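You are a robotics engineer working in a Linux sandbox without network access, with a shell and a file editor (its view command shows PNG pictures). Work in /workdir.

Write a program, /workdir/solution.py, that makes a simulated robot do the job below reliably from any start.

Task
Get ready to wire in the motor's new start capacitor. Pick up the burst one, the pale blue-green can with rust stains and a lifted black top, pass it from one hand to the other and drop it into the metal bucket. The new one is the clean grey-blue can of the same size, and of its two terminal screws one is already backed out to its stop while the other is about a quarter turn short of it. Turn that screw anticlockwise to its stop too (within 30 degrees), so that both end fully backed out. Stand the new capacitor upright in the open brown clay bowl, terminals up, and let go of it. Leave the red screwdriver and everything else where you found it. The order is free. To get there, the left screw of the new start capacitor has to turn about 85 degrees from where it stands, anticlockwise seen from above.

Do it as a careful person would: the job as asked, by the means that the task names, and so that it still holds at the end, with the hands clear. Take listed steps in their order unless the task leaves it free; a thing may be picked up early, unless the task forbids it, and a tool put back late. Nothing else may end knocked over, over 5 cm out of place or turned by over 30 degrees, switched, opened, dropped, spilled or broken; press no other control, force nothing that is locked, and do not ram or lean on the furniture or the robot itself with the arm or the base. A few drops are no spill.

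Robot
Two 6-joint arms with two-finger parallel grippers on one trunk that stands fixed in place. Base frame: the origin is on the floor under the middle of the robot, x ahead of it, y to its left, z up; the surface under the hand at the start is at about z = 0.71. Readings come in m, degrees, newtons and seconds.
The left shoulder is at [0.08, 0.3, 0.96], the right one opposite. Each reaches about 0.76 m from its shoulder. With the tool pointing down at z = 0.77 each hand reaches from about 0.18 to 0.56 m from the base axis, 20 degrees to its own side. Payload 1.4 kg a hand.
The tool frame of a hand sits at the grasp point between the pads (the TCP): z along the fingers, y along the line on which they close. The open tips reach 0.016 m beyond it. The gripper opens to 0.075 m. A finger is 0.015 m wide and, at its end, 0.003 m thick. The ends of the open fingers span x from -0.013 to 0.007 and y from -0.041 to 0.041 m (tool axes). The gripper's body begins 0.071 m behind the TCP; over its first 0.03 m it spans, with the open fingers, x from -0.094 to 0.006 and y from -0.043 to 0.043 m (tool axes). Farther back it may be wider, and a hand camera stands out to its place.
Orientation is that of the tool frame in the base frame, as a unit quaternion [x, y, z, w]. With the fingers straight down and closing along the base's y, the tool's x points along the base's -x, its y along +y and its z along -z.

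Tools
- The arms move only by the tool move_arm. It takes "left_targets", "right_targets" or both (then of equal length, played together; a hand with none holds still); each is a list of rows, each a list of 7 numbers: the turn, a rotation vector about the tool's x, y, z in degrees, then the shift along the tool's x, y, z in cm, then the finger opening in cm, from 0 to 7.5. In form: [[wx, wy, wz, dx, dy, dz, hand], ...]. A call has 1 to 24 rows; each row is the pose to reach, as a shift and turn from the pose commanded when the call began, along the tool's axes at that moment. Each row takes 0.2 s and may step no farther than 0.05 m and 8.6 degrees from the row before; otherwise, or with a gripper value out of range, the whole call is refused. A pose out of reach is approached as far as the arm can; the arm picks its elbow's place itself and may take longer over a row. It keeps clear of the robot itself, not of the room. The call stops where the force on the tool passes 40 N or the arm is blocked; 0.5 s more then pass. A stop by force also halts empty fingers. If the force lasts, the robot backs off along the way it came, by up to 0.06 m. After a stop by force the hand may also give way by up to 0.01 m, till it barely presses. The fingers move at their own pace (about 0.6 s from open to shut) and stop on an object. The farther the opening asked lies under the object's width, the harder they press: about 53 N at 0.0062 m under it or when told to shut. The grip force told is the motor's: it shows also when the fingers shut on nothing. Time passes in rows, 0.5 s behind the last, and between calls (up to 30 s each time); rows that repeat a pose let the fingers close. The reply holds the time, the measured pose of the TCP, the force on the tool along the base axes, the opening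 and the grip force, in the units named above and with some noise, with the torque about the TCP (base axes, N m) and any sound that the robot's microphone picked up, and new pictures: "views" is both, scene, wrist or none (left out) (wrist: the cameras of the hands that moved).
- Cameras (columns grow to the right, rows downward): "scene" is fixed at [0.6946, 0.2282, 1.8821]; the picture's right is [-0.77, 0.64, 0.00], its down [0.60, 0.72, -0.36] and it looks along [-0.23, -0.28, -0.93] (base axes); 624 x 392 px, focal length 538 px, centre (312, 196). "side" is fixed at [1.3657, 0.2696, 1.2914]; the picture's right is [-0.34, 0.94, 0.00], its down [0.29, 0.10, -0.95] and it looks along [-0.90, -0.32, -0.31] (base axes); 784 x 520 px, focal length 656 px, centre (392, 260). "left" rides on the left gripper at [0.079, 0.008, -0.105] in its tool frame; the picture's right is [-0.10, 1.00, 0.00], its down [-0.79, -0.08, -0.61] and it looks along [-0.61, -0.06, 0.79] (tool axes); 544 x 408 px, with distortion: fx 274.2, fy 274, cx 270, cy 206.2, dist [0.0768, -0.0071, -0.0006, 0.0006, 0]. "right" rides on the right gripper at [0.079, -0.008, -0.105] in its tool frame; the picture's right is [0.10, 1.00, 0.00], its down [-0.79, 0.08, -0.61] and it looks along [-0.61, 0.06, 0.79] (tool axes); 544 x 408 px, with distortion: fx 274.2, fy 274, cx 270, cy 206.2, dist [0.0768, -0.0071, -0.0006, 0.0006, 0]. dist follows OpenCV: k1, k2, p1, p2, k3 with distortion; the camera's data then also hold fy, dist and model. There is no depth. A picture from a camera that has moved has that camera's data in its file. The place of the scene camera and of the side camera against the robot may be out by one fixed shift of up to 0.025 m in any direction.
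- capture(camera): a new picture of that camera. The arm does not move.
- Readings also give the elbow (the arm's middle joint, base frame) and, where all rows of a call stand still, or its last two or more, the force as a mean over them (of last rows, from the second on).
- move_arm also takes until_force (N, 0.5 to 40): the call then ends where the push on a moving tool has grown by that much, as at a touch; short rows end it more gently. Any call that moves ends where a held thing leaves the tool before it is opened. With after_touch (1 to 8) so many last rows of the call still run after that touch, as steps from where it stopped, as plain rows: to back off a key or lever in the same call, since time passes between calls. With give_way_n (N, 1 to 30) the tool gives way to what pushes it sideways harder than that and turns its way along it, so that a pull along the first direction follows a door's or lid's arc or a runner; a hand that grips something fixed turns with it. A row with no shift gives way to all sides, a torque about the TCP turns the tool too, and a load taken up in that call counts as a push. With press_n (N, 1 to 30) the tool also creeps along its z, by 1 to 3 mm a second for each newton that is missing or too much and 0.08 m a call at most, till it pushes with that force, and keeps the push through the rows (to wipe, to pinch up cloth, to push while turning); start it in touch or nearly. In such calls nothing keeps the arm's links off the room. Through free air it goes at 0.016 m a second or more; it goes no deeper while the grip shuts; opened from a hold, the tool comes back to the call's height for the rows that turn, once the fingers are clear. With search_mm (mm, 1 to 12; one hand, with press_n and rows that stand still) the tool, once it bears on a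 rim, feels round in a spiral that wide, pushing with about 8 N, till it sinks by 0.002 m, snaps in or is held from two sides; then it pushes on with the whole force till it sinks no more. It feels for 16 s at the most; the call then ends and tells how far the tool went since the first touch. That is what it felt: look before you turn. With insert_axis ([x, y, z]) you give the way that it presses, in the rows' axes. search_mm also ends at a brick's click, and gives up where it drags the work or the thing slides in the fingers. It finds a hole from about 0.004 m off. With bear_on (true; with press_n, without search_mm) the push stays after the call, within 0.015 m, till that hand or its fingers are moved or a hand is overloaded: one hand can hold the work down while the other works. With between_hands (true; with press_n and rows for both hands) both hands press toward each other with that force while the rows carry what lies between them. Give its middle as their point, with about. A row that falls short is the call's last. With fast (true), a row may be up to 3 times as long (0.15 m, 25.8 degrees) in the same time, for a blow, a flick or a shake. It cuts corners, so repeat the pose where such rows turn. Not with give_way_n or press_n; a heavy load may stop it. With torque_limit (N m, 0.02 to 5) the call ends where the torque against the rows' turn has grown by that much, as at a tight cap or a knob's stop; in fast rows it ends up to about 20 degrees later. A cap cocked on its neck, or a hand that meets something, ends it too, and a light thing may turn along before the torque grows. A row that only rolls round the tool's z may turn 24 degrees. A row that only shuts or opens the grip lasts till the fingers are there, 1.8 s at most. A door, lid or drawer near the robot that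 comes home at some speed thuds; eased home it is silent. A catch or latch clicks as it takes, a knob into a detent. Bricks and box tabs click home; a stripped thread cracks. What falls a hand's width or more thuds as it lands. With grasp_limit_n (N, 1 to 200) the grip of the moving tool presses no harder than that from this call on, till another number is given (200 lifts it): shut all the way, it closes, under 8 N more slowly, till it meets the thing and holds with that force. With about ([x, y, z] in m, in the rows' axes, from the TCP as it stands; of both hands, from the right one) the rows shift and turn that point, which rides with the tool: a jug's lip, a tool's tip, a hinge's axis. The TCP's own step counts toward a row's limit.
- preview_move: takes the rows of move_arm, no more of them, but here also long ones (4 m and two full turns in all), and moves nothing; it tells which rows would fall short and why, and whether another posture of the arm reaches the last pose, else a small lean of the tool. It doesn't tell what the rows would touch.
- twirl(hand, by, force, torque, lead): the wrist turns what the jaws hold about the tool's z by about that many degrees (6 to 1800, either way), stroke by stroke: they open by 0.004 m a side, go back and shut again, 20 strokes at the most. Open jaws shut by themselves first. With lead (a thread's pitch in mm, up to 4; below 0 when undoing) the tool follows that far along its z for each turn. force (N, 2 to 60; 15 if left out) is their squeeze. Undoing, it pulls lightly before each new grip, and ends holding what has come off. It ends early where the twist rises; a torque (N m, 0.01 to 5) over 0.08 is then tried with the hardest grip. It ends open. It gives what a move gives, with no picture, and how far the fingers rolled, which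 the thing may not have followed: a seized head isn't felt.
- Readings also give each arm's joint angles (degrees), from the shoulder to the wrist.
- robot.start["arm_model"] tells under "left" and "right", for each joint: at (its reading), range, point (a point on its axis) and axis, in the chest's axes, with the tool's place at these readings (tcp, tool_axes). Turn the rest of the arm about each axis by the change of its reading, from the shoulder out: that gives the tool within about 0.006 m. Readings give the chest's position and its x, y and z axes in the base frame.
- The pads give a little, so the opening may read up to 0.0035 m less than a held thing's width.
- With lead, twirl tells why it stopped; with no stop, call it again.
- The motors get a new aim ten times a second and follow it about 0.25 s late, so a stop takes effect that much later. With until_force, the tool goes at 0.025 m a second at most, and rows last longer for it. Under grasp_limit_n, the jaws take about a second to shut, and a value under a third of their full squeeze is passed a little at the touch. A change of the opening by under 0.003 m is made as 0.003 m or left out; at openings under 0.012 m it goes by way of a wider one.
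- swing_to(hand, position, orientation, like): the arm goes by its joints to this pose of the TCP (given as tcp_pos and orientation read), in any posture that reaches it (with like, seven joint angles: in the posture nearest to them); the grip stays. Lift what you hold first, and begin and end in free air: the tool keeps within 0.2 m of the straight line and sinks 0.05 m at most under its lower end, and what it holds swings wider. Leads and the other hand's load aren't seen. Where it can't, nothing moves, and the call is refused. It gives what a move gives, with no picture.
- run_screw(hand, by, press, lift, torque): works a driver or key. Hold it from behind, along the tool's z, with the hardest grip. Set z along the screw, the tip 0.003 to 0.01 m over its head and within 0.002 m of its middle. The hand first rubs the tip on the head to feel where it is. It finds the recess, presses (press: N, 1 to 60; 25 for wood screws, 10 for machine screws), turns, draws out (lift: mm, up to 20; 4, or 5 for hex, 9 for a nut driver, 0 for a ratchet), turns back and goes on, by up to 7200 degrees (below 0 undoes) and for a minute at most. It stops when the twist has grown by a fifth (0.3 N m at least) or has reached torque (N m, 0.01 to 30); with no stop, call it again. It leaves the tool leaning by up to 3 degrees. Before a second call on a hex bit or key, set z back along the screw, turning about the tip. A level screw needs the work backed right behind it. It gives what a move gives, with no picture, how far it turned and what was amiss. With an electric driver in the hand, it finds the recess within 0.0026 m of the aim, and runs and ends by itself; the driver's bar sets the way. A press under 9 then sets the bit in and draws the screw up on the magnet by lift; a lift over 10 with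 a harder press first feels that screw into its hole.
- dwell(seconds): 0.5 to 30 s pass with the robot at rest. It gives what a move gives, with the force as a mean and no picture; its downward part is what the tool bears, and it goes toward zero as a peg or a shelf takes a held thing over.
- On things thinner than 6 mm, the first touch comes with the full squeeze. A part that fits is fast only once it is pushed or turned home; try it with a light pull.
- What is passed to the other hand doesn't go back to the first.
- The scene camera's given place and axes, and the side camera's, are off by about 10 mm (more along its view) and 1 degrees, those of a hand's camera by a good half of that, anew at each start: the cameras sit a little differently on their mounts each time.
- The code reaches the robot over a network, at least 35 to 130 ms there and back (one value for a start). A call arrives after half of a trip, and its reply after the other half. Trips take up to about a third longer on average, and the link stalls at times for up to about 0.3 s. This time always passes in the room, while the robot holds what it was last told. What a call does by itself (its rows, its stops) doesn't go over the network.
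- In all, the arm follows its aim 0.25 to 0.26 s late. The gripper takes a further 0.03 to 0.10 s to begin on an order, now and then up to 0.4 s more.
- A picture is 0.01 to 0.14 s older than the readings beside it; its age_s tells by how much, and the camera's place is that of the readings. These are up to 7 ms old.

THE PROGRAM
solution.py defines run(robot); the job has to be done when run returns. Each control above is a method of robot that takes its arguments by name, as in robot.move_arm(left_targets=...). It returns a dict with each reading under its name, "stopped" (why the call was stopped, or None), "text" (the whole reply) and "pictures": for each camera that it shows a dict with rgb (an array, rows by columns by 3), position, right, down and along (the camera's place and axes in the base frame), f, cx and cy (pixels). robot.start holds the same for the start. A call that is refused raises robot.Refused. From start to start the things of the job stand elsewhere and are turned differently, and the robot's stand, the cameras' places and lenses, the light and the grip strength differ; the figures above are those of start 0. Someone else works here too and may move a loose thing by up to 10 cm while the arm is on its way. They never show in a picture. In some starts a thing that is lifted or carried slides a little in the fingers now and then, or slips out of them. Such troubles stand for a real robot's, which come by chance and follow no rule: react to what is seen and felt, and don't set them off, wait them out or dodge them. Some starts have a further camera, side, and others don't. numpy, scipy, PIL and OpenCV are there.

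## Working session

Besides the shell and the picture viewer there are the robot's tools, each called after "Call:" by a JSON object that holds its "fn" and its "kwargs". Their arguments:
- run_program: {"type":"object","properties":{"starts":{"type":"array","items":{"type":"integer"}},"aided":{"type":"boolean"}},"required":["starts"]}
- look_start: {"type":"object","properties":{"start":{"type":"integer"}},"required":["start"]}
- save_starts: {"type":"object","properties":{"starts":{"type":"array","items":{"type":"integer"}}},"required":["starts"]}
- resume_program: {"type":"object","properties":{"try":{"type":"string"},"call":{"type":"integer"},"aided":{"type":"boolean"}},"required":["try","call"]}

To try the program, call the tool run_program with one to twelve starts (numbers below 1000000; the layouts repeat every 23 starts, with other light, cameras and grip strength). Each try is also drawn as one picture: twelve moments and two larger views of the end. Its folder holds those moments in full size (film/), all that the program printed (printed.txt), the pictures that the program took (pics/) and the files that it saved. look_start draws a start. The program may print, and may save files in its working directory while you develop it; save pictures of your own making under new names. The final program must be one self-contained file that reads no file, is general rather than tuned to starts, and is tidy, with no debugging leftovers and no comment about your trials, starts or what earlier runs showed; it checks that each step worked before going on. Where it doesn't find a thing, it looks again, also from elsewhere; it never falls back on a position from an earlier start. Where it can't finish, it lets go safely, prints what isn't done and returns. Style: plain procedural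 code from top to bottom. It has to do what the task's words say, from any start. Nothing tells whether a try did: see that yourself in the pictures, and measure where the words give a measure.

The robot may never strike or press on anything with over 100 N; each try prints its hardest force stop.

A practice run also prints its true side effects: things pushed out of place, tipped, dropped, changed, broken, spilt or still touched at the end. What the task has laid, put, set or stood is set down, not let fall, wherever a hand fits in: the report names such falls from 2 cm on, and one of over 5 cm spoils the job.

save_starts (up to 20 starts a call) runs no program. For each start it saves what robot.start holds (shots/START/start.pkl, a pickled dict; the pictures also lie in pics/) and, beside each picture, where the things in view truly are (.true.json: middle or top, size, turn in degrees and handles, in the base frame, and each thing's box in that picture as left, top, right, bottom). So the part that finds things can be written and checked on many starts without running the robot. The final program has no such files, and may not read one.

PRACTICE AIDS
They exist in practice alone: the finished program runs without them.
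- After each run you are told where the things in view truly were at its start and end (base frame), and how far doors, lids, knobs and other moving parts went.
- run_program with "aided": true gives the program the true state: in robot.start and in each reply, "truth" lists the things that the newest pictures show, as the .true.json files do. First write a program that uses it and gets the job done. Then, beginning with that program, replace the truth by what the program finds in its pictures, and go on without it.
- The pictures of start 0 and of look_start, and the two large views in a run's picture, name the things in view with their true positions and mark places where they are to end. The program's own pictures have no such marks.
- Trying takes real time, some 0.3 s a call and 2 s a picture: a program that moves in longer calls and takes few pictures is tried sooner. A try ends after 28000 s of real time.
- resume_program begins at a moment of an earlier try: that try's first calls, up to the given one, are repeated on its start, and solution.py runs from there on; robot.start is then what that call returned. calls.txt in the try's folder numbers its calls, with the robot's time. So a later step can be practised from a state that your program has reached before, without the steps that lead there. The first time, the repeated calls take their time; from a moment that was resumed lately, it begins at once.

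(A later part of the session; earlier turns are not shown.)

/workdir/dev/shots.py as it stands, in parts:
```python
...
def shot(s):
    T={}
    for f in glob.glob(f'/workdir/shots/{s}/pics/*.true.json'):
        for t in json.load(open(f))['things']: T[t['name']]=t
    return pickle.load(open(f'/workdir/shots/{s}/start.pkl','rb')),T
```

```bash
cd /workdir; cat dev/base.py; echo ------; cat dev/e5.py; echo ------; cat dev/plan.py; echo -----; cat dev/shots.py dev/cam.py dev/sheet.py dev/zoom.py; cat dev/kin.py
```

```text
import numpy as np, pickle, cv2
from scipy.spatial.transform import Rotation as Rot
np.set_printoptions(precision=4,suppress=True,linewidth=200)
def rv(v): return Rot.from_rotvec(v).as_matrix()
def lg(R): return Rot.from_matrix(R).as_rotvec()
DOWN=np.diag([-1.,1,-1])
def ori(yaw=0,pitch=0,roll=0):
    return rv([0,0,np.radians(yaw)])@rv([0,-np.radians(pitch),0])@DOWN@rv([0,0,np.radians(roll)])
from scipy.optimize import least_squares
class Arm:
    def __init__(s,start,side):
        m=start['arm_model'][side]; s.m=m
        s.idx=[0,1,3,4,5,6]
        s.at=np.array(m['at'])[s.idx]; s.ax=np.array(m['axis'])[s.idx]; s.ax/=np.linalg.norm(s.ax,axis=1)[:,None]
        s.pt=np.array(m['point'])[s.idx]+start['chest position']; s.rng=np.array(m['range'])[s.idx]
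        s.tcp=np.array(m['tcp'])+start['chest position']; s.R=np.array(m['tool_axes']).T
    def fk(s,q,pts=False):
        R=np.eye(3); t=np.zeros(3); P=[]
        for i in range(6):
            P.append(R@s.pt[i]+t)
            Ri=rv(s.ax[i]*np.radians(q[i]-s.at[i]))
            t=t+R@(s.pt[i]-Ri@s.pt[i]); R=R@Ri
        if pts: return R@s.tcp+t,R@s.R,np.array(P)
        return R@s.tcp+t,R@s.R
    def ik(s,p,R,q0=None):
        q0=s.at if q0 is None else q0
        def f(q):
            a,b=s.fk(q); return np.r_[(a-p)*100,Rot.from_matrix(b@R.T).as_rotvec()*20]
        r=least_squares(f,np.clip(q0,s.rng[:,0]+1,s.rng[:,1]-1),bounds=(s.rng[:,0],s.rng[:,1]))
        return r.x,np.linalg.norm(r.fun)
LOG=[]
def MODEL(robot): return robot.start
class Bot:
    def __init__(s,robot):
        s.r=robot; s.last=robot.start; s.cmd={}; s.grip={}
        for h in ('left','right'):
            s.cmd[h]=s.pose(h); s.grip[h]=7.5 if s.last[h+'_opening']>0.07 else 0
        s.arm={h:Arm(MODEL(robot),h) for h in s.cmd}
        LOG.append(('start',robot.start,dict(s.cmd)))
    def pose(s,h):
        return np.array(s.last[h+'_tcp_pos']),Rot.from_quat(s.last[h+'_orientation']).as_matrix()
    def note(s,tag,rep,h):
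        s.last=rep; LOG.append((tag,rep,dict(s.cmd)))
        p,R=s.pose(h)
        print(len(LOG)-1,tag,h,'t',rep['clock'],'p',p,'err mm',(p-s.cmd[h][0])*1000,'deg',np.degrees(lg(R@s.cmd[h][1].T)).round(1),'F',rep[h+'_wrist_force'],'T',rep[h+'_torque'],'open',rep[h+'_opening'],rep[h+'_finger_force'],rep['stopped'],'q',rep[h+'_joint angles'])
    def go(s,h,p=None,R=None,grip=None,step=0.04,turn=8,hold=0,tag='go',**kw):
        p0,R0=s.cmd[h]; p=p0 if p is None else np.array(p,float); R=R0 if R is None else R
        if grip is not None: s.grip[h]=grip
        q,e=s.arm[h].ik(p,R,np.array(s.last[h+'_joint angles'])[s.arm[h].idx]); assert e<0.3,('out of reach',h,p,q,e)
        w=lg(R0.T@R); n=max(1,int(np.ceil(max(np.linalg.norm(p-p0)/step,np.degrees(np.linalg.norm(w))/turn))))
        path=[(p0+(p-p0)*k/n,R0@rv(w*k/n)) for k in range(1,n+1)]; path+=[path[-1]]*hold
        while path:
            part,path=path[:24],path[24:]; a,A=s.cmd[h]
            rows=[[*np.degrees(lg(A.T@B)),*(A.T@(b-a)*100),s.grip[h]] for b,B in part]
            k=dict(kw)
            if path: k.pop('views',None)
            rep=s.r.move_arm(**{h+'_targets':[[float(x) for x in r] for r in rows]},**k)
            s.cmd[h]=part[-1]; s.note(tag,rep,h)
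            if 'out of reach' in rep['text']: print('OUT OF REACH'); s.cmd[h]=s.pose(h)
            if rep['stopped']: s.cmd[h]=s.pose(h); break
        return rep
    def swing(s,h,p,R,tag='swing',**kw):
        rep=s.r.swing_to(hand=h,position=[float(x) for x in p],orientation=[float(x) for x in Rot.from_matrix(R).as_quat()],**kw)
        s.cmd[h]=(np.array(p,float),R); s.note(tag,rep,h); return rep
    def cap(s,c,tag='cap'):
        rep=s.r.capture(camera=c); LOG.append((tag,rep,dict(s.cmd))); return rep
def dump(): pickle.dump(LOG,open('log.pkl','wb'))
def thing(rep,name):
    return [t for t in rep['truth'] if t['name']==name][0]
------
def handcam(b,h,mount):
    rep=b.last; cam=camera(rep['pictures'][h]); tool=b.pose(h)
    cam['pos']=cam['pos']+tool[1]@mount; mask_hand(cam,tool,rep[h+'_opening']); return cam
def calibrate(b,h):
    S=[]
    for o in (7.5,1.6):
        b.go(h,grip=o,hold=6,views='wrist'); S.append((camera(b.last['pictures'][h]),b.pose(h),b.last[h+'_opening']))
    G=[s[0]['rgb'].mean(2)+5 for s in S]; F=[]
    for k,(cam,tool,o) in enumerate(S):
        r=G[k]/G[1-k]; r/=np.median(r[:140]); r=np.maximum(np.minimum(r,1),np.minimum(G[k]/np.median(G[k][100:150]),1))
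        F.append([find_tip(r,p) for p in project(cam,tips(tool,o))])
    def res(x): return np.concatenate([(project(dict(cam,pos=cam['pos']+tool[1]@x[:3],R=cam['R']@turn([0,0,x[3]])),tips(tool,o))-f).ravel() for (cam,tool,o),f in zip(S,F)])
    r=least_squares(res,np.zeros(4),x_scale=1e-3); print('mount',r.x*1000,r.fun); return r.x[:3]
def see(b,h,mount,ps):
    cam=handcam(b,h,mount); ps,q=fit_outline(cam,ps,NEW_SHAPE); sc,ps=label_shift(cam,ps); ps,n,m=fit_label(cam,ps)
    p,R=b.pose(h); head=ps[0]+ps[1]@[0.0535,0.0095,0.004]
    print('   see q %.2f sc %.2f n %d miss %.2f'%(q,sc,n,m),'head',head,np.degrees(Rotation.from_matrix(ps[1]).as_euler('ZYX')).round(1),'head in tool mm',R.T@(head-p)*1000)
    t=[t for t in b.last.get('truth',[]) if 'left screw' in t['name'] or t['name']=='new start capacitor']; print('   ',[(x.get('now'),x['centre'],x.get('yaw')) for x in t])
    return ps
def run(robot):
    b=Bot(robot)
    try:
        h='right'
        c=np.array(thing(robot.start,'new start capacitor')['centre'])
        b.go(h,[0.38,-0.15,0.86],ori(0,0),hold=1)
        mount=calibrate(b,h)
        b.go(h,c+[-0.025,0,0.09],ori(0,24),grip=7.5,hold=2,views='wrist')
        ps=see(b,h,mount,(c,np.eye(3)))
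        b.go(h,ps[0]+[-0.008,0,-0.003],ori(0,24),step=0.015,hold=2,views='wrist')
        ps=see(b,h,mount,ps)
        b.go(h,grip=0,hold=3,views='wrist')
        ps=see(b,h,mount,ps)
        b.go(h,b.cmd[h][0]+[0,0,0.025],hold=2,views='wrist')
        W=np.array([0.35,-0.10,0.735])
        b.go(h,W+[0,0,0.02],ori(0,24),step=0.02,hold=2,views='wrist')
        b.go(h,W+[0,0,-0.02],step=0.003,until_force=6,views='wrist')
        b.go(h,grip=7.5,hold=3,views='wrist')
        b.go(h,W+[0,0,0.08],hold=2,views='wrist')
        ps=see(b,h,mount,(W+[0.008,0,0],np.eye(3)))
        corr=np.zeros(3)
        for k,up in enumerate((0.04,0.04,0.012,0.012,0.012,0.005,0.005,0,0,0)):
            head=ps[0]+ps[1]@[0.0535,0.0095,0.004]; R=ps[1]@ori(-40,0)
            want=head-R@[0.002,0,0.0125]+[0,0,up]
            b.go(h,want+corr,R,grip=1.4,step=0.02,hold=4,views='wrist')
            corr=corr+(want-b.pose(h)[0])*(1 if k not in (0,2,5,7) else 0.5); print('   left mm',(want-b.pose(h)[0])*1000)
            ps=see(b,h,mount,ps)
        b.go(h,grip=0,hold=6,views='wrist',grasp_limit_n=20)
        ps=see(b,h,mount,ps)
        for k in range(4):
            p,R=b.cmd[h]; R2=R@turn([0,0,np.radians(-27)])
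            b.go(h,p+R@[0.002,0,0.0125]-R2@[0.002,0,0.0125],R2,turn=5,hold=2,views='wrist')
            ps=see(b,h,mount,ps)
        b.go(h,grip=1.3,hold=4,views='wrist')
        ps=see(b,h,mount,ps)
        b.go(h,b.cmd[h][0]+[0,0,0.04],hold=2,views='wrist')
        ps=see(b,h,mount,ps)
    finally: dump()
------
exec(open('/workdir/dev/base.py').read())
import itertools,json,glob
from scipy.spatial import cKDTree
st=pickle.load(open('/workdir/shots/1/start.pkl','rb')); A={h:Arm(st,h) for h in ('left','right')}
rng=np.random.default_rng(0)
def hull_pts(V,n):
    V=np.array(V); w=rng.dirichlet(np.ones(len(V))*0.15,n); return np.r_[V,w@V]
F1=hull_pts([[.007,0,.016],[.007,.003,.016],[-.005,0,.016],[-.005,.003,.016],[.005,.008,-.006],[.005,0,-.006],[-.027,0,-.006],[-.027,.004,-.006]],80)
F2=hull_pts([[.005,.008,-.006],[.005,0,-.006],[-.027,0,-.006],[-.005,.03,-.06],[0,0,-.07],[-.085,0,-.06],[-.08,.03,-.07],[-.005,.03,-.075]],300)
BODY=hull_pts(list(itertools.product([-.094,.006],[-.05,.05],[-.071,-.101])),400)
sph=rng.normal(size=(150,3)); sph/=np.linalg.norm(sph,axis=1)[:,None]
CAM=np.r_[sph*0.025+[.085,0,-.112],hull_pts([[.08,.012,-.12],[.08,-.012,-.12],[-.02,.012,-.14],[-.02,-.012,-.14]],40)]
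MOT=np.concatenate([sph*0.036+[-.0445,0,z] for z in (-.12,-.17)])
def hand(o): return np.concatenate([(np.r_[F1,F2]+[0,o/2,0])*[1,s,1] for s in (-1,1)]+[BODY,CAM,MOT])
def links(h,q):
    P=A[h].fk(q,True)[2]; return np.concatenate([np.linspace(P[i],P[i+1],6) for i in (1,2,3)])
B=[]
for s in range(23):
    for f in glob.glob(f'/workdir/shots/{s}/pics/*scene*.true.json'):
        B+=[t['centre'][:2] for t in json.load(open(f))['things'] if t['name']=='metal bucket']
B=np.array(B)
def bucket_gap(P,B=B):
    d=np.linalg.norm(P[:,None,:2]-B,axis=2)-(0.145-np.clip(0.95-P[:,2:],0,1)*0.12); up=P[:,2:]-0.975
    return np.hypot(np.maximum(d,0),np.maximum(up,0)).min()
def Rx(a): return rv([np.radians(a),0,0])
def Rz(a): return rv([0,0,np.radians(a)])
def config(c,psi,al,be,lam,pit,ur=0.018,ul=-0.034):
    C=Rz(psi); return (c+C@[ur,0,0],C@Rx(al)@ori(0,pit)),(c+C@[ul,0,0],C@Rx(-be)@ori(180,-lam))
if __name__=='__main__':
  out=[]
  for c,psi,al,be,lam in itertools.product([(0.38,-0.12,0.80),(0.40,-0.17,0.80),(0.36,-0.17,0.80),(0.42,-0.12,0.80)],[20,35,50],[20,35],[55,70],[0,15]):
    r,l=config(np.array(c),psi,al,be,lam,20)
    qr,er=A['right'].ik(*r); ql,el=A['left'].ik(*l,np.array([-50,40,80,0,90,90.]))
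    if el>0.1: ql,el=A['left'].ik(*l,np.array([-50,40,80,0,90,-90.]))
    if er>0.1 or el>0.1: continue
    Pr=r[0]+hand(0.05)@r[1].T; Pl=l[0]+hand(0.075)@l[1].T; Pb=Pl-0.08*l[1][:,2]
    g=cKDTree(Pr).query(Pl)[0].min(); bg=min(bucket_gap(Pl),bucket_gap(Pb),bucket_gap(links('left',ql))-0.04)
    out.append((min(g*2,bg),c,psi,al,be,lam,'hands %.3f bucket %.3f table %.3f'%(g,bg,min(Pl[:,2].min(),Pr[:,2].min())-0.71),qr.round(),ql.round()))
  for o in sorted(out,key=lambda o:-o[0])[:25]: print(*o[1:])
-----
import json,glob,pickle,numpy as np
def shot(s):
    T={}
    for f in glob.glob(f'/workdir/shots/{s}/pics/*.true.json'):
        for t in json.load(open(f))['things']: T[t['name']]=t
    return pickle.load(open(f'/workdir/shots/{s}/start.pkl','rb')),T
import numpy as np,cv2,pickle
from scipy.spatial.transform import Rotation as Rot
np.set_printoptions(precision=4,suppress=True,linewidth=200)
def rv(v): return Rot.from_rotvec(v).as_matrix()
def lg(R): return Rot.from_matrix(R).as_rotvec()
def camR(p):
    R=np.array([p['right'],p['down'],p['along']]).T
    u,_,v=np.linalg.svd(R); return u@v
def projc(p,X):
    x=X[...,0]/X[...,2]; y=X[...,1]/X[...,2]
    k1,k2,p1,p2,k3=p.get('dist',np.zeros(5)); r=x*x+y*y; g=1+r*(k1+r*(k2+r*k3))
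    return np.stack([p['f']*(x*g+2*p1*x*y+p2*(r+2*x*x))+p['cx'],p.get('fy',p['f'])*(y*g+p1*(r+2*y*y)+2*p2*x*y)+p['cy']],-1)
def proj(p,X): return projc(p,(np.asarray(X)-p['position'])@camR(p))
def rays(p,uv):
    K=np.array([[p['f'],0,p['cx']],[0,p.get('fy',p['f']),p['cy']],[0,0,1]])
    n=cv2.undistortPoints(np.array(uv,float).reshape(-1,1,2),K,np.array(p.get('dist',np.zeros(5)))).reshape(-1,2)
    return np.c_[n,np.ones(len(n))]
def load(run): return pickle.load(open(f'/workdir/runs/{run}/log.pkl','rb'))
def pose(rep,h): return np.array(rep[h+'_tcp_pos']),Rot.from_quat(rep[h+'_orientation']).as_matrix()
import pickle,sys,cv2,numpy as np
def sheet(run,cam,out,ids=None,cols=3,scale=1.0):
    L=pickle.load(open(f'runs/{run}/log.pkl','rb')); ims=[]
    for i,e in enumerate(L):
        if ids and i not in ids: continue
        for c in cam.split(','):
            p=e[1].get('pictures',{}).get(c)
            if p is None: continue
            im=p['rgb'][:,:,::-1].copy(); im=cv2.resize(im,None,fx=scale,fy=scale,interpolation=cv2.INTER_CUBIC)
            cv2.putText(im,f'{i} {e[0]} {c}',(5,18),0,0.55,(0,255,255),2); ims.append(im)
    h=max(i.shape[0] for i in ims); w=max(i.shape[1] for i in ims)
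    ims=[cv2.copyMakeBorder(i,0,h-i.shape[0],0,w-i.shape[1],0) for i in ims]
    while len(ims)%cols: ims.append(ims[0]*0)
    cv2.imwrite(out,np.vstack([np.hstack(ims[k:k+cols]) for k in range(0,len(ims),cols)]))
if __name__=='__main__':
    a=sys.argv
    sheet(a[1],a[2],'dev/m1.png',[int(x) for x in a[5:]],int(a[3]),float(a[4]))
import pickle,sys,cv2,numpy as np
def zoom(items,out='dev/m1.png',cols=3,size=600):
    ims=[]; cache={}
    for run,i,cam,cx,cy,w in items:
        if run not in cache: cache[run]=pickle.load(open(f'runs/{run}/log.pkl','rb'))
        im=cache[run][i][1]['pictures'][cam]['rgb'][:,:,::-1].copy()
        k=size/w
        M=np.array([[k,0,size/2-k*cx],[0,k,size/2-k*cy]])
        c=cv2.warpAffine(im,M,(size,size),flags=cv2.INTER_LANCZOS4)
        cv2.putText(c,f'{i} {cam} c({cx},{cy}) x{k:.1f}',(5,18),0,0.55,(0,255,255),2); ims.append(c)
    while len(ims)%cols: ims.append(ims[0]*0)
    cv2.imwrite(out,np.vstack([np.hstack(ims[k:k+cols]) for k in range(0,len(ims),cols)]))
import numpy as np, pickle
from scipy.spatial.transform import Rotation as Rot
from scipy.optimize import least_squares
def rv(v): return Rot.from_rotvec(v).as_matrix()
class Arm:
    def __init__(s,start,side):
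        m=start['arm_model'][side]; s.m=m
        s.idx=[0,1,3,4,5,6]
        s.at=np.array(m['at'])[s.idx]; s.ax=np.array(m['axis'])[s.idx]; s.ax/=np.linalg.norm(s.ax,axis=1)[:,None]
        s.pt=np.array(m['point'])[s.idx]+start['chest position']; s.rng=np.array(m['range'])[s.idx]
        s.tcp=np.array(m['tcp'])+start['chest position']; s.R=np.array(m['tool_axes']).T
    def fk(s,q,pts=False):
        R=np.eye(3); t=np.zeros(3); P=[]
        for i in range(6):
            P.append(R@s.pt[i]+t)
            Ri=rv(s.ax[i]*np.radians(q[i]-s.at[i]))
            t=t+R@(s.pt[i]-Ri@s.pt[i]); R=R@Ri
        if pts: return R@s.tcp+t,R@s.R,np.array(P)
        return R@s.tcp+t,R@s.R
    def ik(s,p,R,q0=None):
        q0=s.at if q0 is None else q0
        def f(q):
            a,b=s.fk(q); return np.r_[(a-p)*100,Rot.from_matrix(b@R.T).as_rotvec()*20]
        r=least_squares(f,np.clip(q0,s.rng[:,0]+1,s.rng[:,1]-1),bounds=(s.rng[:,0],s.rng[:,1]))
        return r.x,np.linalg.norm(r.fun)
DOWN=np.diag([-1.,1,-1])
def ori(yaw=0,pitch=0,roll=0):
    "pitch>0 leans the fingers forward"
    return rv([0,0,np.radians(yaw)])@rv([0,-np.radians(pitch),0])@DOWN@rv([0,0,np.radians(roll)])
if __name__=='__main__':
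    np.set_printoptions(precision=3,suppress=True,linewidth=200)
    s=pickle.load(open('/workdir/shots/0/start.pkl','rb'))
    A=Arm(s,'right')
    print(A.fk(A.at,True))
    for p in [(0.511,-0.24),(0.511,-0.14),(0.561,-0.14),(0.529,-0.1),(0.529,0),(0.579,0),(0.65,0.05),(0.4,-0.25),(0.35,-0.25),(0.35,-0.1)]:
        ok=[]
        for pitch in range(-60,91,5):
            q,e=A.ik(np.array([*p,0.735]),ori(0,pitch))
            if e<0.05: ok.append(pitch)
        print(p,ok[0] if ok else None,ok[-1] if ok else None,A.ik(np.array([*p,0.735]),ori(0,ok[0]+5))[0])
    for p in [(0.769,-0.229),(0.818,-0.227),(0.768,-0.043),(0.725,0.023),(0.792,-0.096),(0.749,-0.026),(0.665,-0.224),(0.85,-0.1)]:
      for z in [0.80,0.88]:
        ok=[]
        yaw=np.degrees(np.arctan2(p[1]+0.3,p[0]-0.06))
        for pitch in range(0,121,3):
            q,e=A.ik(np.array([*p,z]),ori(yaw,pitch))
            if e<0.05: ok.append(pitch)
        print(p,z,ok[0] if ok else None,ok[-1] if ok else None)
```

View /workdir/start0/pics/000_scene.png

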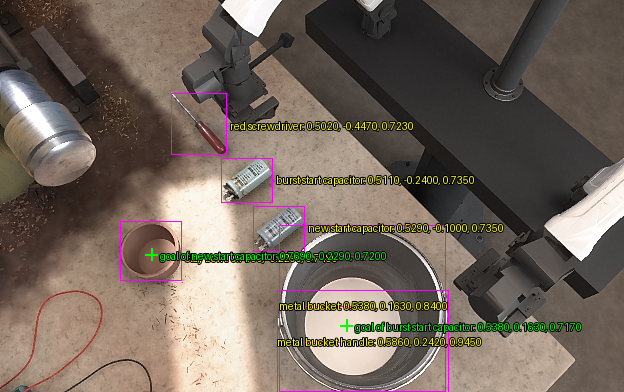

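```bash
cd /workdir; ls runs/009_start1 runs/009_start1/film; cat runs/009_start1/printed.txt | head -80; head -30 runs/009_start1/calls.txt
```

```text
runs/009_start1:
calls.txt
film
film.png
log.pkl
pics
printed.txt
solution.py

runs/009_start1/film:
00_0s.png
01_6s.png
02_12s.png
03_19s.png
04_25s.png
05_30s.png
06_30s.png
07_36s.png
08_41s.png
09_48s.png
10_55s.png
11_57s.png
1 go right t 1.6 p [ 0.3765 -0.1523  0.8595] err mm [-3.5 -2.3 -0.5] deg [-0.1  0.2  0.2] F [-3.8, -1.6, -0.2] T [-0.04, 0.03, 0.03] open 0.075 0.0 None q [22.3, 30.5, 0.0, 93.5, 56.2, 90.0, 22.1]
2 go right t 3.6 p [ 0.3766 -0.1523  0.8596] err mm [-3.4 -2.3 -0.4] deg [-0.1  0.2  0.2] F [-3.7, -1.8, -0.4] T [0.0, 0.01, -0.02] open 0.075 0.0 None q [22.3, 30.5, 0.0, 93.5, 56.2, 90.0, 22.1]
3 go right t 6.0 p [ 0.3779 -0.1514  0.8606] err mm [-2.1 -1.4  0.6] deg [-0.1  0.   0.3] F [-3.1, -1.8, 0.4] T [-0.01, 0.0, -0.01] open 0.0157 0.0 None q [22.4, 30.7, 0.0, 93.1, 56.3, 90.0, 22.1]
mount [ 3.357  -0.9786  1.1975  0.1867] [-0.1201  0.3003 -0.1163  0.2737  0.1506 -0.3653  0.0875 -0.2106]
4 go right t 8.1 p [ 0.5022 -0.0495  0.8272] err mm [-1.8  0.5  2.2] deg [ 0.5 -0.1 -0. ] F [0.8, -0.7, 1.1] T [-0.04, 0.03, 0.04] open 0.0749 0.1 None q [31.0, 47.6, 0.0, 72.7, 38.5, 101.8, 28.9]
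   see q 0.99 sc 0.97 n 69 miss 0.09 head [ 0.5828 -0.0351  0.7382] [ 1.2 -0.2  0.5] head in tool mm [-37.1423  13.6685 114.2895]
    [(1110.0, [0.583, -0.04, 0.737], None), (None, [0.529, -0.05, 0.735], -90.0), (300.0, [0.567, -0.18, 0.736], None)]
5 go right t 10.7 p [ 0.5189 -0.0443  0.7349] err mm [-2.6376  1.3826  3.9903] deg [ 0.2 -0.  -0.1] F [-4.8, -2.6, 1.0] T [0.01, 0.03, -0.06] open 0.0749 0.1 None q [30.6, 60.8, 0.0, 70.1, 28.1, 101.8, 28.5]
   see q 0.14 sc 0.32 n 0 miss 0.00 head [ 0.5668 -0.0648  0.6896] [-19.3  52.5  67.6] head in tool mm [-25.3834 -20.6574  60.7621]
    [(1110.0, [0.583, -0.04, 0.737], None), (None, [0.529, -0.05, 0.735], -90.0), (300.0, [0.567, -0.18, 0.736], None)]
6 go right t 12.4 p [ 0.5198 -0.0446  0.7348] err mm [-1.7376  1.0826  3.8903] deg [ 0.3 -0.  -0.2] F [-4.2, -2.1, 1.6] T [-0.02, -0.03, -0.05] open 0.0494 50.4 None q [30.5, 60.9, 0.0, 70.0, 28.1, 101.8, 28.5]
   see q 0.00 sc 0.31 n 0 miss 0.00 head [ 0.5626 -0.0659  0.6938] [-19.3  52.5  81.4] head in tool mm [-22.4969 -21.4092  54.7877]
    [(1110.0, [0.583, -0.036, 0.737], None), (None, [0.529, -0.046, 0.735], -90.0), (300.0, [0.567, -0.18, 0.736], None)]
7 go right t 13.7 p [ 0.5128 -0.0489  0.7378] err mm [ -8.7376  -3.2174 -18.1097] deg [-0.8  1.7 -0.2] F [1.6, 0.8, -3.9] T [0.04, -0.1, -0.03] open 0.0494 49.9 None q [30.5, 60.4, 0.0, 69.8, 30.8, 101.8, 28.5]
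8 go right t 16.4 p [ 0.3444 -0.1045  0.747 ] err mm [-5.6 -4.5 -8. ] deg [-0.9  2.1  0.3] F [2.8, 1.6, -4.7] T [0.0, 0.09, 0.03] open 0.0494 50.2 None q [37.0, 30.3, 0.0, 125.9, 6.4, 103.5, 34.5]
9 go right t 18.9 p [ 0.3482 -0.1016  0.7344] err mm [-1.8 -1.6 19.4] deg [0.3 0.7 0.2] F [-0.5, 0.2, -1.0] T [0.03, -0.02, 0.02] open 0.0494 50.0 stopped in row 9 (right hand): the force on the tool changed by as much as was asked; the commanded pose now lies on the row's line, as far along as the tool got q [37.0, 32.6, 0.0, 126.8, 1.4, 103.5, 34.5]
10 go right t 20.5 p [ 0.3476 -0.1019  0.7342] err mm [-0.6 -0.3 -0.2] deg [-0.2  0.1 -0. ] F [0.3, -0.3, -0.7] T [0.01, -0.06, 0.03] open 0.075 0.1 None q [36.9, 32.6, 0.0, 126.8, 1.6, 103.5, 34.5]
11 go right t 22.1 p [ 0.3475 -0.1038  0.8094] err mm [-2.5 -3.8 -5.6] deg [-0.8  1.1 -0. ] F [-1.3, -0.2, -3.2] T [0.01, -0.04, -0.03] open 0.075 0.1 None q [36.7, 20.1, 0.0, 122.3, 19.5, 103.5, 34.4]
   see q 1.00 sc 0.96 n 69 miss 0.08 head [ 0.4133 -0.0916  0.7377] [1.2 0.1 0.6] head in tool mm [-33.8503  12.7065  91.1992]
    [(1110.0, [0.413, -0.096, 0.737], None), (None, [0.359, -0.105, 0.735], -90.0)]
12 go right t 24.8 p [ 0.4135 -0.0946  0.7923] err mm [-1.4386 -1.6661  2.1047] deg [-0.3 -0.4  0.2] F [-4.2, -0.5, 0.8] T [-0.04, -0.02, 0.0] open 0.0141 0.1 None q [24.6, 43.8, 0.0, 87.8, 48.1, 89.9, 63.2]
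   left mm [ 1.4386  1.6661 -2.1047]
   see q 0.96 sc 0.93 n 51 miss 0.09 head [ 0.4118 -0.0933  0.7375] [1.3 0.1 1.3] head in tool mm [ 2.1323 -0.412  54.7521]
    [(1110.0, [0.413, -0.096, 0.737], None), (None, [0.359, -0.105, 0.735], -90.0)]
13 go right t 26.6 p [ 0.4144 -0.0941  0.7912] err mm [ 0.3078 -0.0795  2.2405] deg [-0.4 -0.3  0.2] F [0.6, 0.1, 0.8] T [-0.01, 0.0, -0.01] open 0.0141 0.1 None q [24.4, 43.9, 0.0, 88.0, 47.5, 89.3, 62.9]
   left mm [-1.0271 -0.7536 -1.1881]
   see q 0.98 sc 0.93 n 51 miss 0.10 head [ 0.4119 -0.0932  0.7376] [1.3 0.  1.4] head in tool mm [ 2.1518 -1.5872 53.5724]
    [(1110.0, [0.413, -0.096, 0.737], None), (None, [0.359, -0.105, 0.735], -90.0)]
14 go right t 28.5 p [ 0.4146 -0.0933  0.7645] err mm [1.4242 1.3222 4.6481] deg [-0.4 -0.7  0.2] F [0.6, -0.7, 2.3] T [-0.06, 0.0, -0.02] open 0.0141 0.0 None q [24.5, 46.8, 0.0, 89.7, 42.6, 89.3, 62.9]
   left mm [-1.1164 -1.4017 -2.4076]
   see q 0.96 sc 0.93 n 41 miss 0.09 head [ 0.4117 -0.0933  0.7376] [ 1.4 -0.   1.4] head in tool mm [ 2.1864 -2.29   26.8475]
    [(1110.0, [0.413, -0.096, 0.737], None), (None, [0.359, -0.105, 0.735], -90.0)]
15 go right t 30.2 p [ 0.4142 -0.0938  0.7632] err mm [1.7555 1.6333 4.5608] deg [-0.4 -0.6  0.1] F [-0.2, 0.1, 2.2] T [-0.06, 0.05, -0.02] open 0.0141 0.0 None q [24.4, 46.8, 0.0, 90.0, 42.3, 89.3, 62.9]
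   left mm [-0.8896 -1.012  -1.1165]
   see q 0.97 sc 0.92 n 41 miss 0.09 head [ 0.4118 -0.0936  0.7374] [1.3 0.  1.4] head in tool mm [ 1.8949 -1.847  25.7708]
    [(1110.0, [0.413, -0.096, 0.737], None), (None, [0.359, -0.105, 0.735], -90.0)]
16 go right t 32.0 p [ 0.4127 -0.0956  0.7611] err mm [1.042  1.2047 3.7953] deg [-0.4 -0.4  0.1] F [0.3, 0.6, 1.9] T [-0.04, -0.02, 0.0] open 0.0141 0.1 None q [24.3, 46.8, 0.0, 90.6, 41.9, 89.3, 62.9]
   left mm [0.7135 0.4287 0.7655]
   see q 0.99 sc 0.94 n 42 miss 0.10 head [ 0.412  -0.0934  0.7377] [ 1.4 -0.1  1.4] head in tool mm [ 1.8186  0.8989 23.4204]
    [(1110.0, [0.413, -0.096, 0.737], None), (None, [0.359, -0.105, 0.735], -90.0)]
17 go right t 33.8 p [ 0.4133 -0.095   0.7558] err mm [0.8277 1.1192 4.4163] deg [-0.4 -0.5  0.1] F [-0.5, 1.1, 2.1] T [-0.04, 0.0, -0.01] open 0.0141 0.1 None q [24.3, 47.5, 0.0, 90.7, 41.0, 89.3, 62.9]
   left mm [ 0.2143  0.0855 -0.621 ]
   see q 1.00 sc 0.93 n 41 miss 0.09 head [ 0.4118 -0.0937  0.7377] [ 1.4 -0.1  1.4] head in tool mm [ 1.9374 -0.3185 18.082 ]
    [(1110.0, [0.413, -0.096, 0.737], None), (None, [0.359, -0.105, 0.735], -90.0)]
18 go right t 35.6 p [ 0.4133 -0.0951  0.7557] err mm [0.9222 1.3356 4.6158] deg [-0.3 -0.4  0. ] F [-0.6, 0.3, 2.5] T [-0.03, 0.02, -0.01] open 0.0141 0.0 None q [24.3, 47.5, 0.0, 90.7, 41.0, 89.3, 62.9]
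   left mm [ 0.0127 -0.1737 -0.51  ]
   see q 0.99 sc 0.93 n 41 miss 0.10 head [ 0.4117 -0.0937  0.7377] [ 1.4 -0.2  1.4] head in tool mm [ 2.0646 -0.2198 17.9883]
    [(1110.0, [0.413, -0.096, 0.737], None), (None, [0.359, -0.105, 0.735], -90.0)]
19 go right t 37.4 p [ 0.4136 -0.095   0.7511] err mm [1.2845 1.5434 5.5256] deg [-0.4 -0.5  0. ] F [-0.2, 0.3, 1.2] T [-0.06, 0.04, -0.06] open 0.0141 0.1 None q [24.3, 48.1, 0.0, 90.7, 40.3, 89.3, 62.9]
   left mm [-0.3623 -0.2078 -0.9098]
   see q 0.97 sc 0.93 n 41 miss 0.11 head [ 0.412  -0.0936  0.7376] [ 1.4 -0.2  1.3] head in tool mm [ 2.1114 -0.1811 13.4919]
    [(1110.0, [0.413, -0.096, 0.737], None), (None, [0.359, -0.105, 0.735], -90.0)]
20 go right t 39.2 p [ 0.4135 -0.095   0.7508] err mm [1.0898 1.5664 5.7867] deg [-0.3 -0.4  0. ] F [-1.8, -0.8, 1.5] T [-0.08, 0.02, -0.03] open 0.0141 0.1 None q [24.3, 48.2, 0.0, 90.7, 40.2, 89.3, 62.9]
   left mm [ 0.0135 -0.1269 -0.716 ]
   see q 0.99 sc 0.93 n 41 miss 0.11 head [ 0.412  -0.0935  0.7376] [ 1.4 -0.2  1.2] head in tool mm [ 2.0484 -0.0023 13.2561]
    [(1110.0, [0.413, -0.096, 0.737], None), (None, [0.359, -0.105, 0.735], -90.0)]
21 go right t 41.0 p [ 0.4135 -0.0949  0.7507] err mm [1.0438 1.6654 6.4568] deg [-0.2 -0.4  0. ] F [-1.7, -0.9, 2.1] T [-0.12, 0.04, 0.01] open 0.0141 0.1 None q [24.3, 48.2, 0.0, 90.7, 40.2, 89.2, 62.9]
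   left mm [ 0.046  -0.0989 -0.6701]
   see q 0.99 sc 0.94 n 41 miss 0.11 head [ 0.412  -0.0934  0.7374] [ 1.5 -0.2  1.1] head in tool mm [ 2.0398 -0.0479 13.2708]
    [(1110.0, [0.413, -0.096, 0.737], None), (None, [0.359, -0.105, 0.735], -90.0)]
22 go right t 43.5 p [ 0.413  -0.0949  0.7506] err mm [0.5438 1.6654 6.3568] deg [-0.1 -0.3  0. ] F [-0.9, -1.5, 3.1] T [-0.08, -0.04, -0.01] open 0.0058 21.0 None q [24.3, 48.2, 0.0, 90.7, 40.3, 89.2, 62.8]
   see q 1.00 sc 0.92 n 42 miss 0.10 head [ 0.4117 -0.0928  0.7374] [ 2.  -0.2  1. ] head in tool mm [ 2.247   0.6404 13.2086]
    [(1110.1, [0.413, -0.095, 0.737], None), (None, [0.359, -0.106, 0.735], -89.0)]
23 go right t 45.9 p [ 0.4128 -0.0937  0.7508] err mm [-0.0517  2.0197  6.5378] deg [ 0.6 -0.3 -0.7] F [-3.3, -3.7, 3.4] T [0.08, 0.04, -0.05] open 0.0058 21.2 None q [25.9, 50.8, 0.0, 85.5, 42.5, 88.6, 38.2]
   see q 1.00 sc 0.90 n 37 miss 0.11 head [ 0.4106 -0.0926  0.7377] [ 2.2 -0.1  1.4] head in tool mm [ 2.3635  0.1465 13.1263]
    [(1135.6, [0.413, -0.096, 0.737], None), (None, [0.359, -0.106, 0.735], -89.0)]
24 go right t 48.2 p [ 0.4134 -0.0929  0.7507] err mm [0.5799 1.8867 6.4178] deg [ 0.7  0.  -0.5] F [-4.2, -1.2, 3.2] T [0.05, -0.01, -0.07] open 0.0058 21.3 None q [28.3, 52.8, 0.0, 81.4, 44.7, 88.3, 13.4]
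   see q 0.97 sc 0.80 n 35 miss 0.10 head [ 0.4113 -0.0928  0.7372] [2.  0.2 1.2] head in tool mm [ 2.1799  0.2218 13.4624]
    [(1162.1, [0.413, -0.096, 0.737], None), (None, [0.359, -0.106, 0.735], -89.0)]
25 go right t 50.6 p [ 0.4136 -0.0916  0.7505] err mm [1.2318 2.3697 6.2012] deg [ 0.6  0.1 -0.3] F [1.5, 0.6, 3.2] T [0.08, 0.06, -0.04] open 0.0058 21.0 None q [31.0, 53.1, 0.0, 80.8, 45.1, 88.4, -11.0]
   see q 1.00 sc 0.87 n 40 miss 0.11 head [ 0.4119 -0.0926  0.7373] [ 1.7 -0.1  0.9] head in tool mm [ 2.2659  0.0648 13.1516]
    [(1188.9, [0.413, -0.096, 0.737], None), (None, [0.359, -0.106, 0.735], -89.0)]
26 go right t 53.0 p [ 0.4125 -0.0907  0.7507] err mm [0.9054 2.7468 6.3917] deg [ 0.4  0.3 -0.8] F [3.5, 3.7, 3.2] T [0.02, -0.02, -0.08] open 0.0058 21.1 None q [33.6, 51.7, 0.0, 83.5, 44.0, 88.6, -35.0]
   see q 0.79 sc 0.66 n 45 miss 0.11 head [ 0.4121 -0.092   0.7373] [10.7 -0.1  1. ] head in tool mm [ 1.7278 -0.2982 13.3688]
    [(1200.0, [0.412, -0.094, 0.737], None), (None, [0.36, -0.113, 0.735], -80.0)]
27 go right t 55.5 p [ 0.412  -0.0904  0.7511] err mm [0.4054 3.0468 6.7917] deg [ 0.4  0.4 -0.9] F [-0.4, -0.3, 0.5] T [0.01, -0.02, 0.03] open 0.0128 0.1 None q [33.7, 51.7, 0.0, 83.5, 44.1, 88.5, -34.9]
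   see q 0.96 sc 0.85 n 46 miss 0.11 head [ 0.4117 -0.0917  0.7376] [10.6 -0.1  1.1] head in tool mm [ 1.6043 -0.3789 13.419 ]
    [(1199.9, [0.412, -0.094, 0.737], None), (None, [0.36, -0.113, 0.735], -80.0)]
28 go right t 57.0 p [ 0.4077 -0.0941  0.7788] err mm [-3.8946 -0.6532 -5.5083] deg [-0.1  0.7 -0.1] F [0.4, 0.2, -1.1] T [0.05, -0.01, -0.02] open 0.0128 0.1 None q [33.7, 47.9, 0.0, 83.6, 48.5, 88.7, -35.6]
   see q 0.97 sc 0.85 n 55 miss 0.11 head [ 0.4111 -0.0912  0.7386] [10.7 -0.6  1.1] head in tool mm [-3.3777 -2.8763 40.1693]
1 1.6 s move_arm
2 3.6 s move_arm
3 6.0 s move_arm
4 8.1 s move_arm
5 10.7 s move_arm
6 12.4 s move_arm
7 13.7 s move_arm
8 16.4 s move_arm
9 18.9 s move_arm
10 20.5 s move_arm
11 22.1 s move_arm
12 24.8 s move_arm
13 26.6 s move_arm
14 28.5 s move_arm
15 30.2 s move_arm
16 32.0 s move_arm
17 33.8 s move_arm
18 35.6 s move_arm
19 37.4 s move_arm
20 39.2 s move_arm
21 41.0 s move_arm
22 43.5 s move_arm
23 45.9 s move_arm
24 48.2 s move_arm
25 50.6 s move_arm
26 53.0 s move_arm
27 55.5 s move_arm
28 57.0 s move_arm
```

View /workdir/runs/009_start1/film.png

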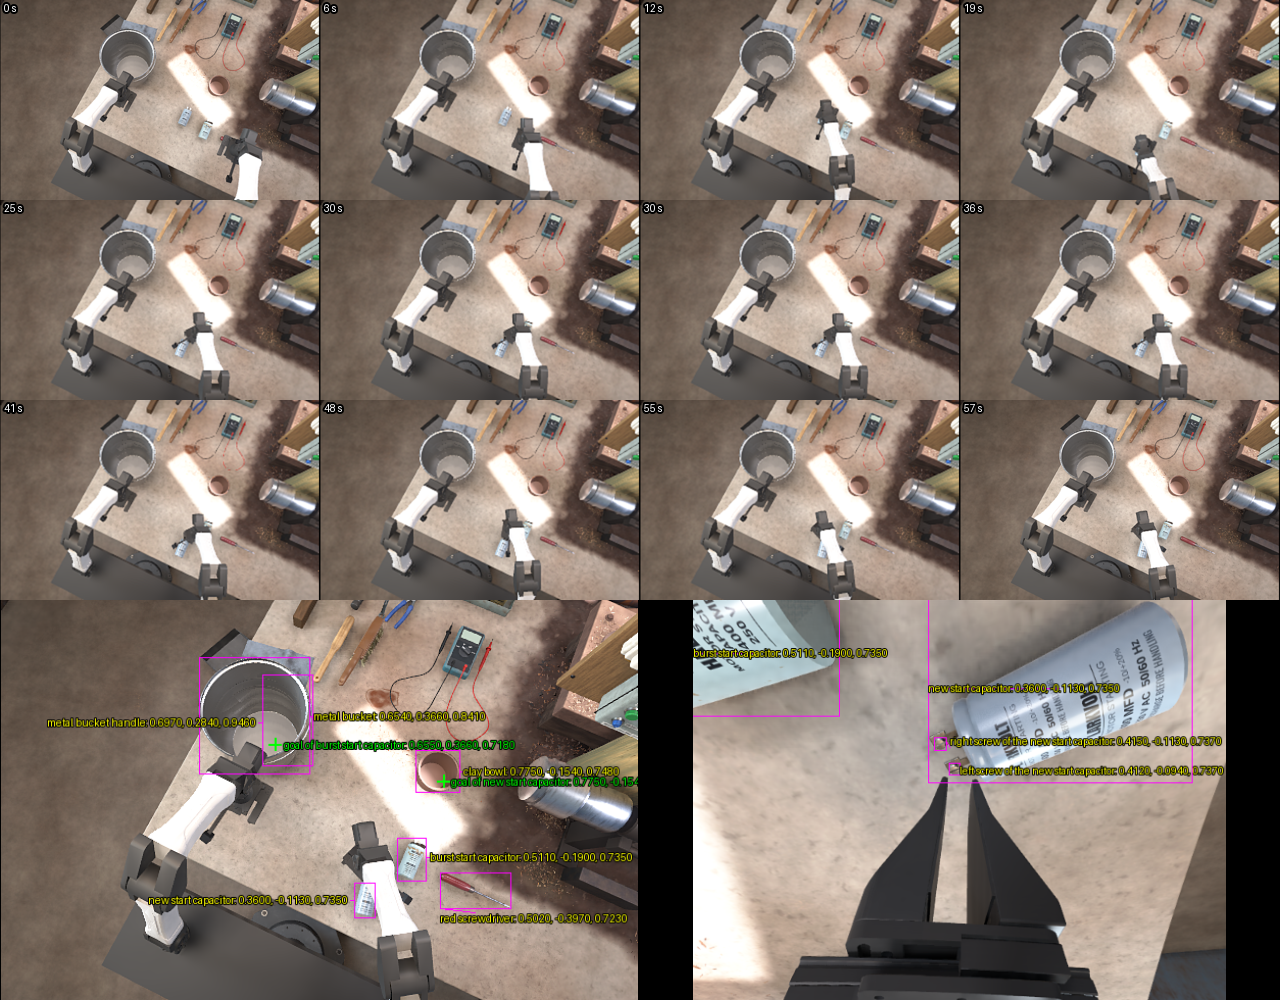

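```bash
cd /workdir; python3 - <<'E'
import sys; sys.path.insert(0,'dev')
from shots import shot
for s in range(23):
    st,T=shot(s)
    print(s,*[ (n.split()[0], [round(x,3) for x in T[n]['centre'][:2]]) for n in T if 'handle' not in n and 'screw' not in n.replace('screwdriver','') and 'goal' not in n], st['left_tcp_pos'], st['right_tcp_pos'])
st,T=shot(0)
for n in T: print(T[n])
print(st['arm_model'])
print(st.keys())
E
```

```text
0 ('burst', [0.511, -0.24]) ('metal', [0.538, 0.163]) ('new', [0.529, -0.1]) ('clay', [0.769, -0.229]) ('red', [0.502, -0.447]) [0.303, 0.3023, 0.8874] [0.397, -0.3032, 0.8844]
1 ('burst', [0.511, -0.19]) ('metal', [0.654, 0.366]) ('new', [0.529, -0.05]) ('clay', [0.775, -0.154]) ('red', [0.502, -0.397]) [0.3981, 0.2998, 0.8854] [0.397, -0.3032, 0.8844]
2 ('burst', [0.511, -0.14]) ('metal', [0.567, 0.432]) ('new', [0.529, 0.0]) ('clay', [0.77, -0.095]) ('red', [0.502, -0.347]) [0.3062, 0.301, 0.886] [0.3978, -0.3003, 0.8852]
3 ('burst', [0.511, -0.24]) ('metal', [0.46, 0.212]) ('new', [0.529, -0.1]) ('clay', [0.732, -0.254]) ('red', [0.502, -0.447]) [0.3888, 0.2215, 0.8858] [0.3974, -0.301, 0.8843]
4 ('burst', [0.511, -0.14]) ('metal', [0.473, 0.268]) ('new', [0.529, 0.0]) ('clay', [0.735, -0.14]) ('red', [0.502, -0.347]) [0.3981, 0.2995, 0.885] [0.3953, -0.3028, 0.8844]
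5 ('burst', [0.511, -0.24]) ('metal', [0.702, 0.129]) ('new', [0.529, -0.1]) ('clay', [0.726, -0.142]) ('red', [0.502, -0.447]) [0.3972, 0.2983, 0.8852] [0.398, -0.3007, 0.8842]
6 ('burst', [0.511, -0.24]) ('metal', [0.6, 0.248]) ('new', [0.529, -0.1]) ('clay', [0.725, -0.048]) ('red', [0.502, -0.447]) [0.3025, 0.302, 0.8899] [0.3985, -0.3002, 0.8856]
7 ('burst', [0.511, -0.19]) ('metal', [0.605, 0.174]) ('new', [0.529, -0.05]) ('clay', [0.7, -0.213]) ('red', [0.502, -0.397]) [0.306, 0.3018, 0.8866] [0.3997, -0.2998, 0.8858]
8 ('burst', [0.511, -0.19]) ('metal', [0.585, 0.342]) ('new', [0.529, -0.05]) ('clay', [0.755, -0.16]) ('red', [0.502, -0.397]) [0.3067, 0.3003, 0.8852] [0.3963, -0.2996, 0.8844]
9 ('burst', [0.511, -0.24]) ('metal', [0.631, 0.252]) ('new', [0.529, -0.1]) ('clay', [0.665, -0.224]) ('red', [0.502, -0.447]) [0.3066, 0.2999, 0.8848] [0.3965, -0.3005, 0.8843]
10 ('burst', [0.511, -0.24]) ('metal', [0.492, 0.245]) ('new', [0.529, -0.1]) ('clay', [0.766, -0.047]) ('red', [0.502, -0.447]) [0.2389, 0.4616, 1.0343] [0.3971, -0.3005, 0.8842]
11 ('burst', [0.511, -0.24]) ('metal', [0.498, 0.185]) ('new', [0.529, -0.1]) ('clay', [0.768, -0.043]) ('red', [0.502, -0.447]) [0.3776, 0.4087, 0.8851] [0.3981, -0.2977, 0.8842]
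12 ('burst', [0.511, -0.19]) ('metal', [0.625, 0.312]) ('new', [0.529, -0.05]) ('clay', [0.706, -0.119]) ('red', [0.502, -0.397]) [0.3068, 0.3007, 0.8846] [0.3941, -0.2969, 0.8842]
13 ('burst', [0.511, -0.14]) ('metal', [0.549, 0.393]) ('new', [0.529, 0.0]) ('clay', [0.725, 0.023]) ('red', [0.502, -0.347]) [0.3064, 0.3004, 0.8854] [0.3987, -0.3011, 0.8845]
14 ('burst', [0.511, -0.19]) ('metal', [0.627, 0.158]) ('new', [0.529, -0.05]) ('clay', [0.707, -0.148]) ('red', [0.502, -0.397]) [0.3979, 0.3004, 0.8852] [0.3973, -0.3005, 0.8843]
15 ('burst', [0.511, -0.19]) ('metal', [0.628, 0.308]) ('new', [0.529, -0.05]) ('clay', [0.716, -0.214]) ('red', [0.502, -0.397]) [0.3075, 0.2989, 0.8853] [0.3982, -0.303, 0.8846]
16 ('burst', [0.511, -0.19]) ('metal', [0.623, 0.352]) ('new', [0.529, -0.05]) ('clay', [0.792, -0.096]) ('red', [0.502, -0.397]) [0.306, 0.3004, 0.8849] [0.3972, -0.3008, 0.8845]
17 ('burst', [0.561, -0.24]) ('metal', [0.612, 0.209]) ('new', [0.579, -0.1]) ('clay', [0.818, -0.227]) ('red', [0.552, -0.447]) [0.3089, 0.3025, 0.8863] [0.3989, -0.3007, 0.8845]
18 ('burst', [0.511, -0.24]) ('metal', [0.454, 0.213]) ('new', [0.529, -0.1]) ('clay', [0.749, -0.026]) ('red', [0.502, -0.447]) [0.3926, 0.2193, 0.894] [0.3954, -0.2978, 0.8841]
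19 ('burst', [0.511, -0.19]) ('metal', [0.64, 0.282]) ('new', [0.529, -0.05]) ('clay', [0.744, -0.051]) ('red', [0.502, -0.397]) [0.3039, 0.3008, 0.886] [0.3962, -0.2977, 0.8841]
20 ('burst', [0.561, -0.24]) ('metal', [0.585, 0.188]) ('new', [0.579, -0.1]) ('clay', [0.721, -0.288]) ('red', [0.552, -0.447]) [0.3067, 0.3011, 0.8849] [0.3985, -0.303, 0.8847]
21 ('burst', [0.561, -0.14]) ('metal', [0.571, 0.396]) ('new', [0.579, 0.0]) ('clay', [0.796, -0.159]) ('red', [0.552, -0.347]) [0.3026, 0.3027, 0.8907] [0.3971, -0.2999, 0.8846]
22 ('burst', [0.561, -0.19]) ('metal', [0.569, 0.337]) ('new', [0.579, -0.05]) ('clay', [0.785, -0.061]) ('red', [0.552, -0.397]) [0.3064, 0.3022, 0.8848] [0.397, -0.3009, 0.8843]
{'name': 'burst start capacitor', 'centre': [0.511, -0.24, 0.735], 'size': [0.05, 0.049, 0.122], 'yaw': -90.0, 'tilt': 90, 'foot_top_z': [0.71, 0.759]}
{'name': 'metal bucket', 'centre': [0.538, 0.163, 0.84], 'size': [0.28, 0.276, 0.26], 'yaw': 149.0, 'tilt': 0, 'foot_top_z': [0.71, 0.97], 'box': [-19, 201, 285, 424]}
{'name': 'new start capacitor', 'centre': [0.529, -0.1, 0.735], 'size': [0.05, 0.049, 0.118], 'yaw': -90.0, 'tilt': 90, 'foot_top_z': [0.71, 0.759], 'box': [-13, 247, 46, 317]}
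{'name': 'clay bowl', 'centre': [0.769, -0.229, 0.748], 'size': [0.124, 0.121, 0.076], 'yaw': 94.0, 'tilt': 0, 'foot_top_z': [0.71, 0.786], 'box': [-18, 336, 45, 402]}
{'name': 'red screwdriver', 'centre': [0.502, -0.447, 0.723], 'size': [0.026, 0.026, 0.218], 'yaw': -90.0, 'tilt': 90, 'foot_top_z': [0.71, 0.736]}
{'name': 'metal bucket handle', 'centre': [0.586, 0.242, 0.945], 'handles': [[0.613, 0.288, 0.942]], 'moves': 'turns', 'axis': [-0.86, 0.52, 0.0], 'pivot': [0.538, 0.163, 0.95], 'now': 93.0, 'shut_open': [93.0, -93.0]}
{'left': {'at': [-0.25, 7.56, 0.0, 118.18, 54.63, 90.34, -0.31], 'range': [[-148.0, 173.0], [-88.0, 118.0], [0.0, 0.0], [2.0, 175.0], [-88.0, 88.0], [2.0, 178.0], [-118.0, 118.0]], 'point': [[0.06, 0.3, -0.0409], [0.08, 0.3001, 0.0], [0.08, 0.3001, 0.0], [0.1147, 0.3002, 0.2617], [0.3486, 0.3012, 0.1673], [0.3876, 0.3014, 0.093], [0.3479, 0.3015, 0.058]], 'axis': [[0.0, 0.0, -1.0], [-0.0044, 1.0, 0.0], [0.0, 0.0, 0.0], [-0.0044, 1.0, 0.0], [-0.0044, 1.0, 0.0], [1.0, 0.0044, -0.0066], [0.0066, -0.0059, 1.0]], 'slides': [False, False, False, False, False, False, False], 'tcp': [0.3031, 0.3023, -0.0727], 'tool_axes': [[-1.0, 0.0009, 0.0066], [0.001, 1.0, 0.0059], [-0.0066, 0.0059, -1.0]]}, 'right': {'at': [-0.24, 26.84, 0.0, 93.31, 59.91, 90.55, -0.26], 'range': [[-148.0, 173.0], [-88.0, 118.0], [0.0, 0.0], [2.0, 175.0], [-88.0, 88.0], [2.0, 178.0], [-118.0, 118.0]], 'point': [[0.06, -0.3, -0.0409], [0.08, -0.3001, 0.0], [0.08, -0.3001, 0.0], [0.1992, -0.3006, 0.2356], [0.4412, -0.3016, 0.1644], [0.4806, -0.3017, 0.0904], [0.4411, -0.3019, 0.0551]], 'axis': [[0.0, 0.0, 1.0], [0.0042, 1.0, 0.0], [0.0, 0.0, 0.0], [0.0042, 1.0, 0.0], [0.0042, 1.0, 0.0], [-1.0, 0.0042, 0.001], [-0.001, -0.0096, -1.0]], 'slides': [False, False, False, False, False, False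, False], 'tcp': [0.3969, -0.3032, -0.0758], 'tool_axes': [[-1.0, -0.0003, 0.001], [-0.0003, 1.0, -0.0097], [-0.001, -0.0096, -1.0]]}}
dict_keys(['stopped', 'text', 'clock', 'left_tcp_pos', 'left_orientation', 'left_wrist_force', 'left_torque', 'left_opening', 'left_finger_force', 'left_joint angles', 'left_elbow', 'right_tcp_pos', 'right_orientation', 'right_wrist_force', 'right_torque', 'right_opening', 'right_finger_force', 'right_joint angles', 'right_elbow', 'chest position', 'chest axes', 'pictures', 'arm_model'])
```

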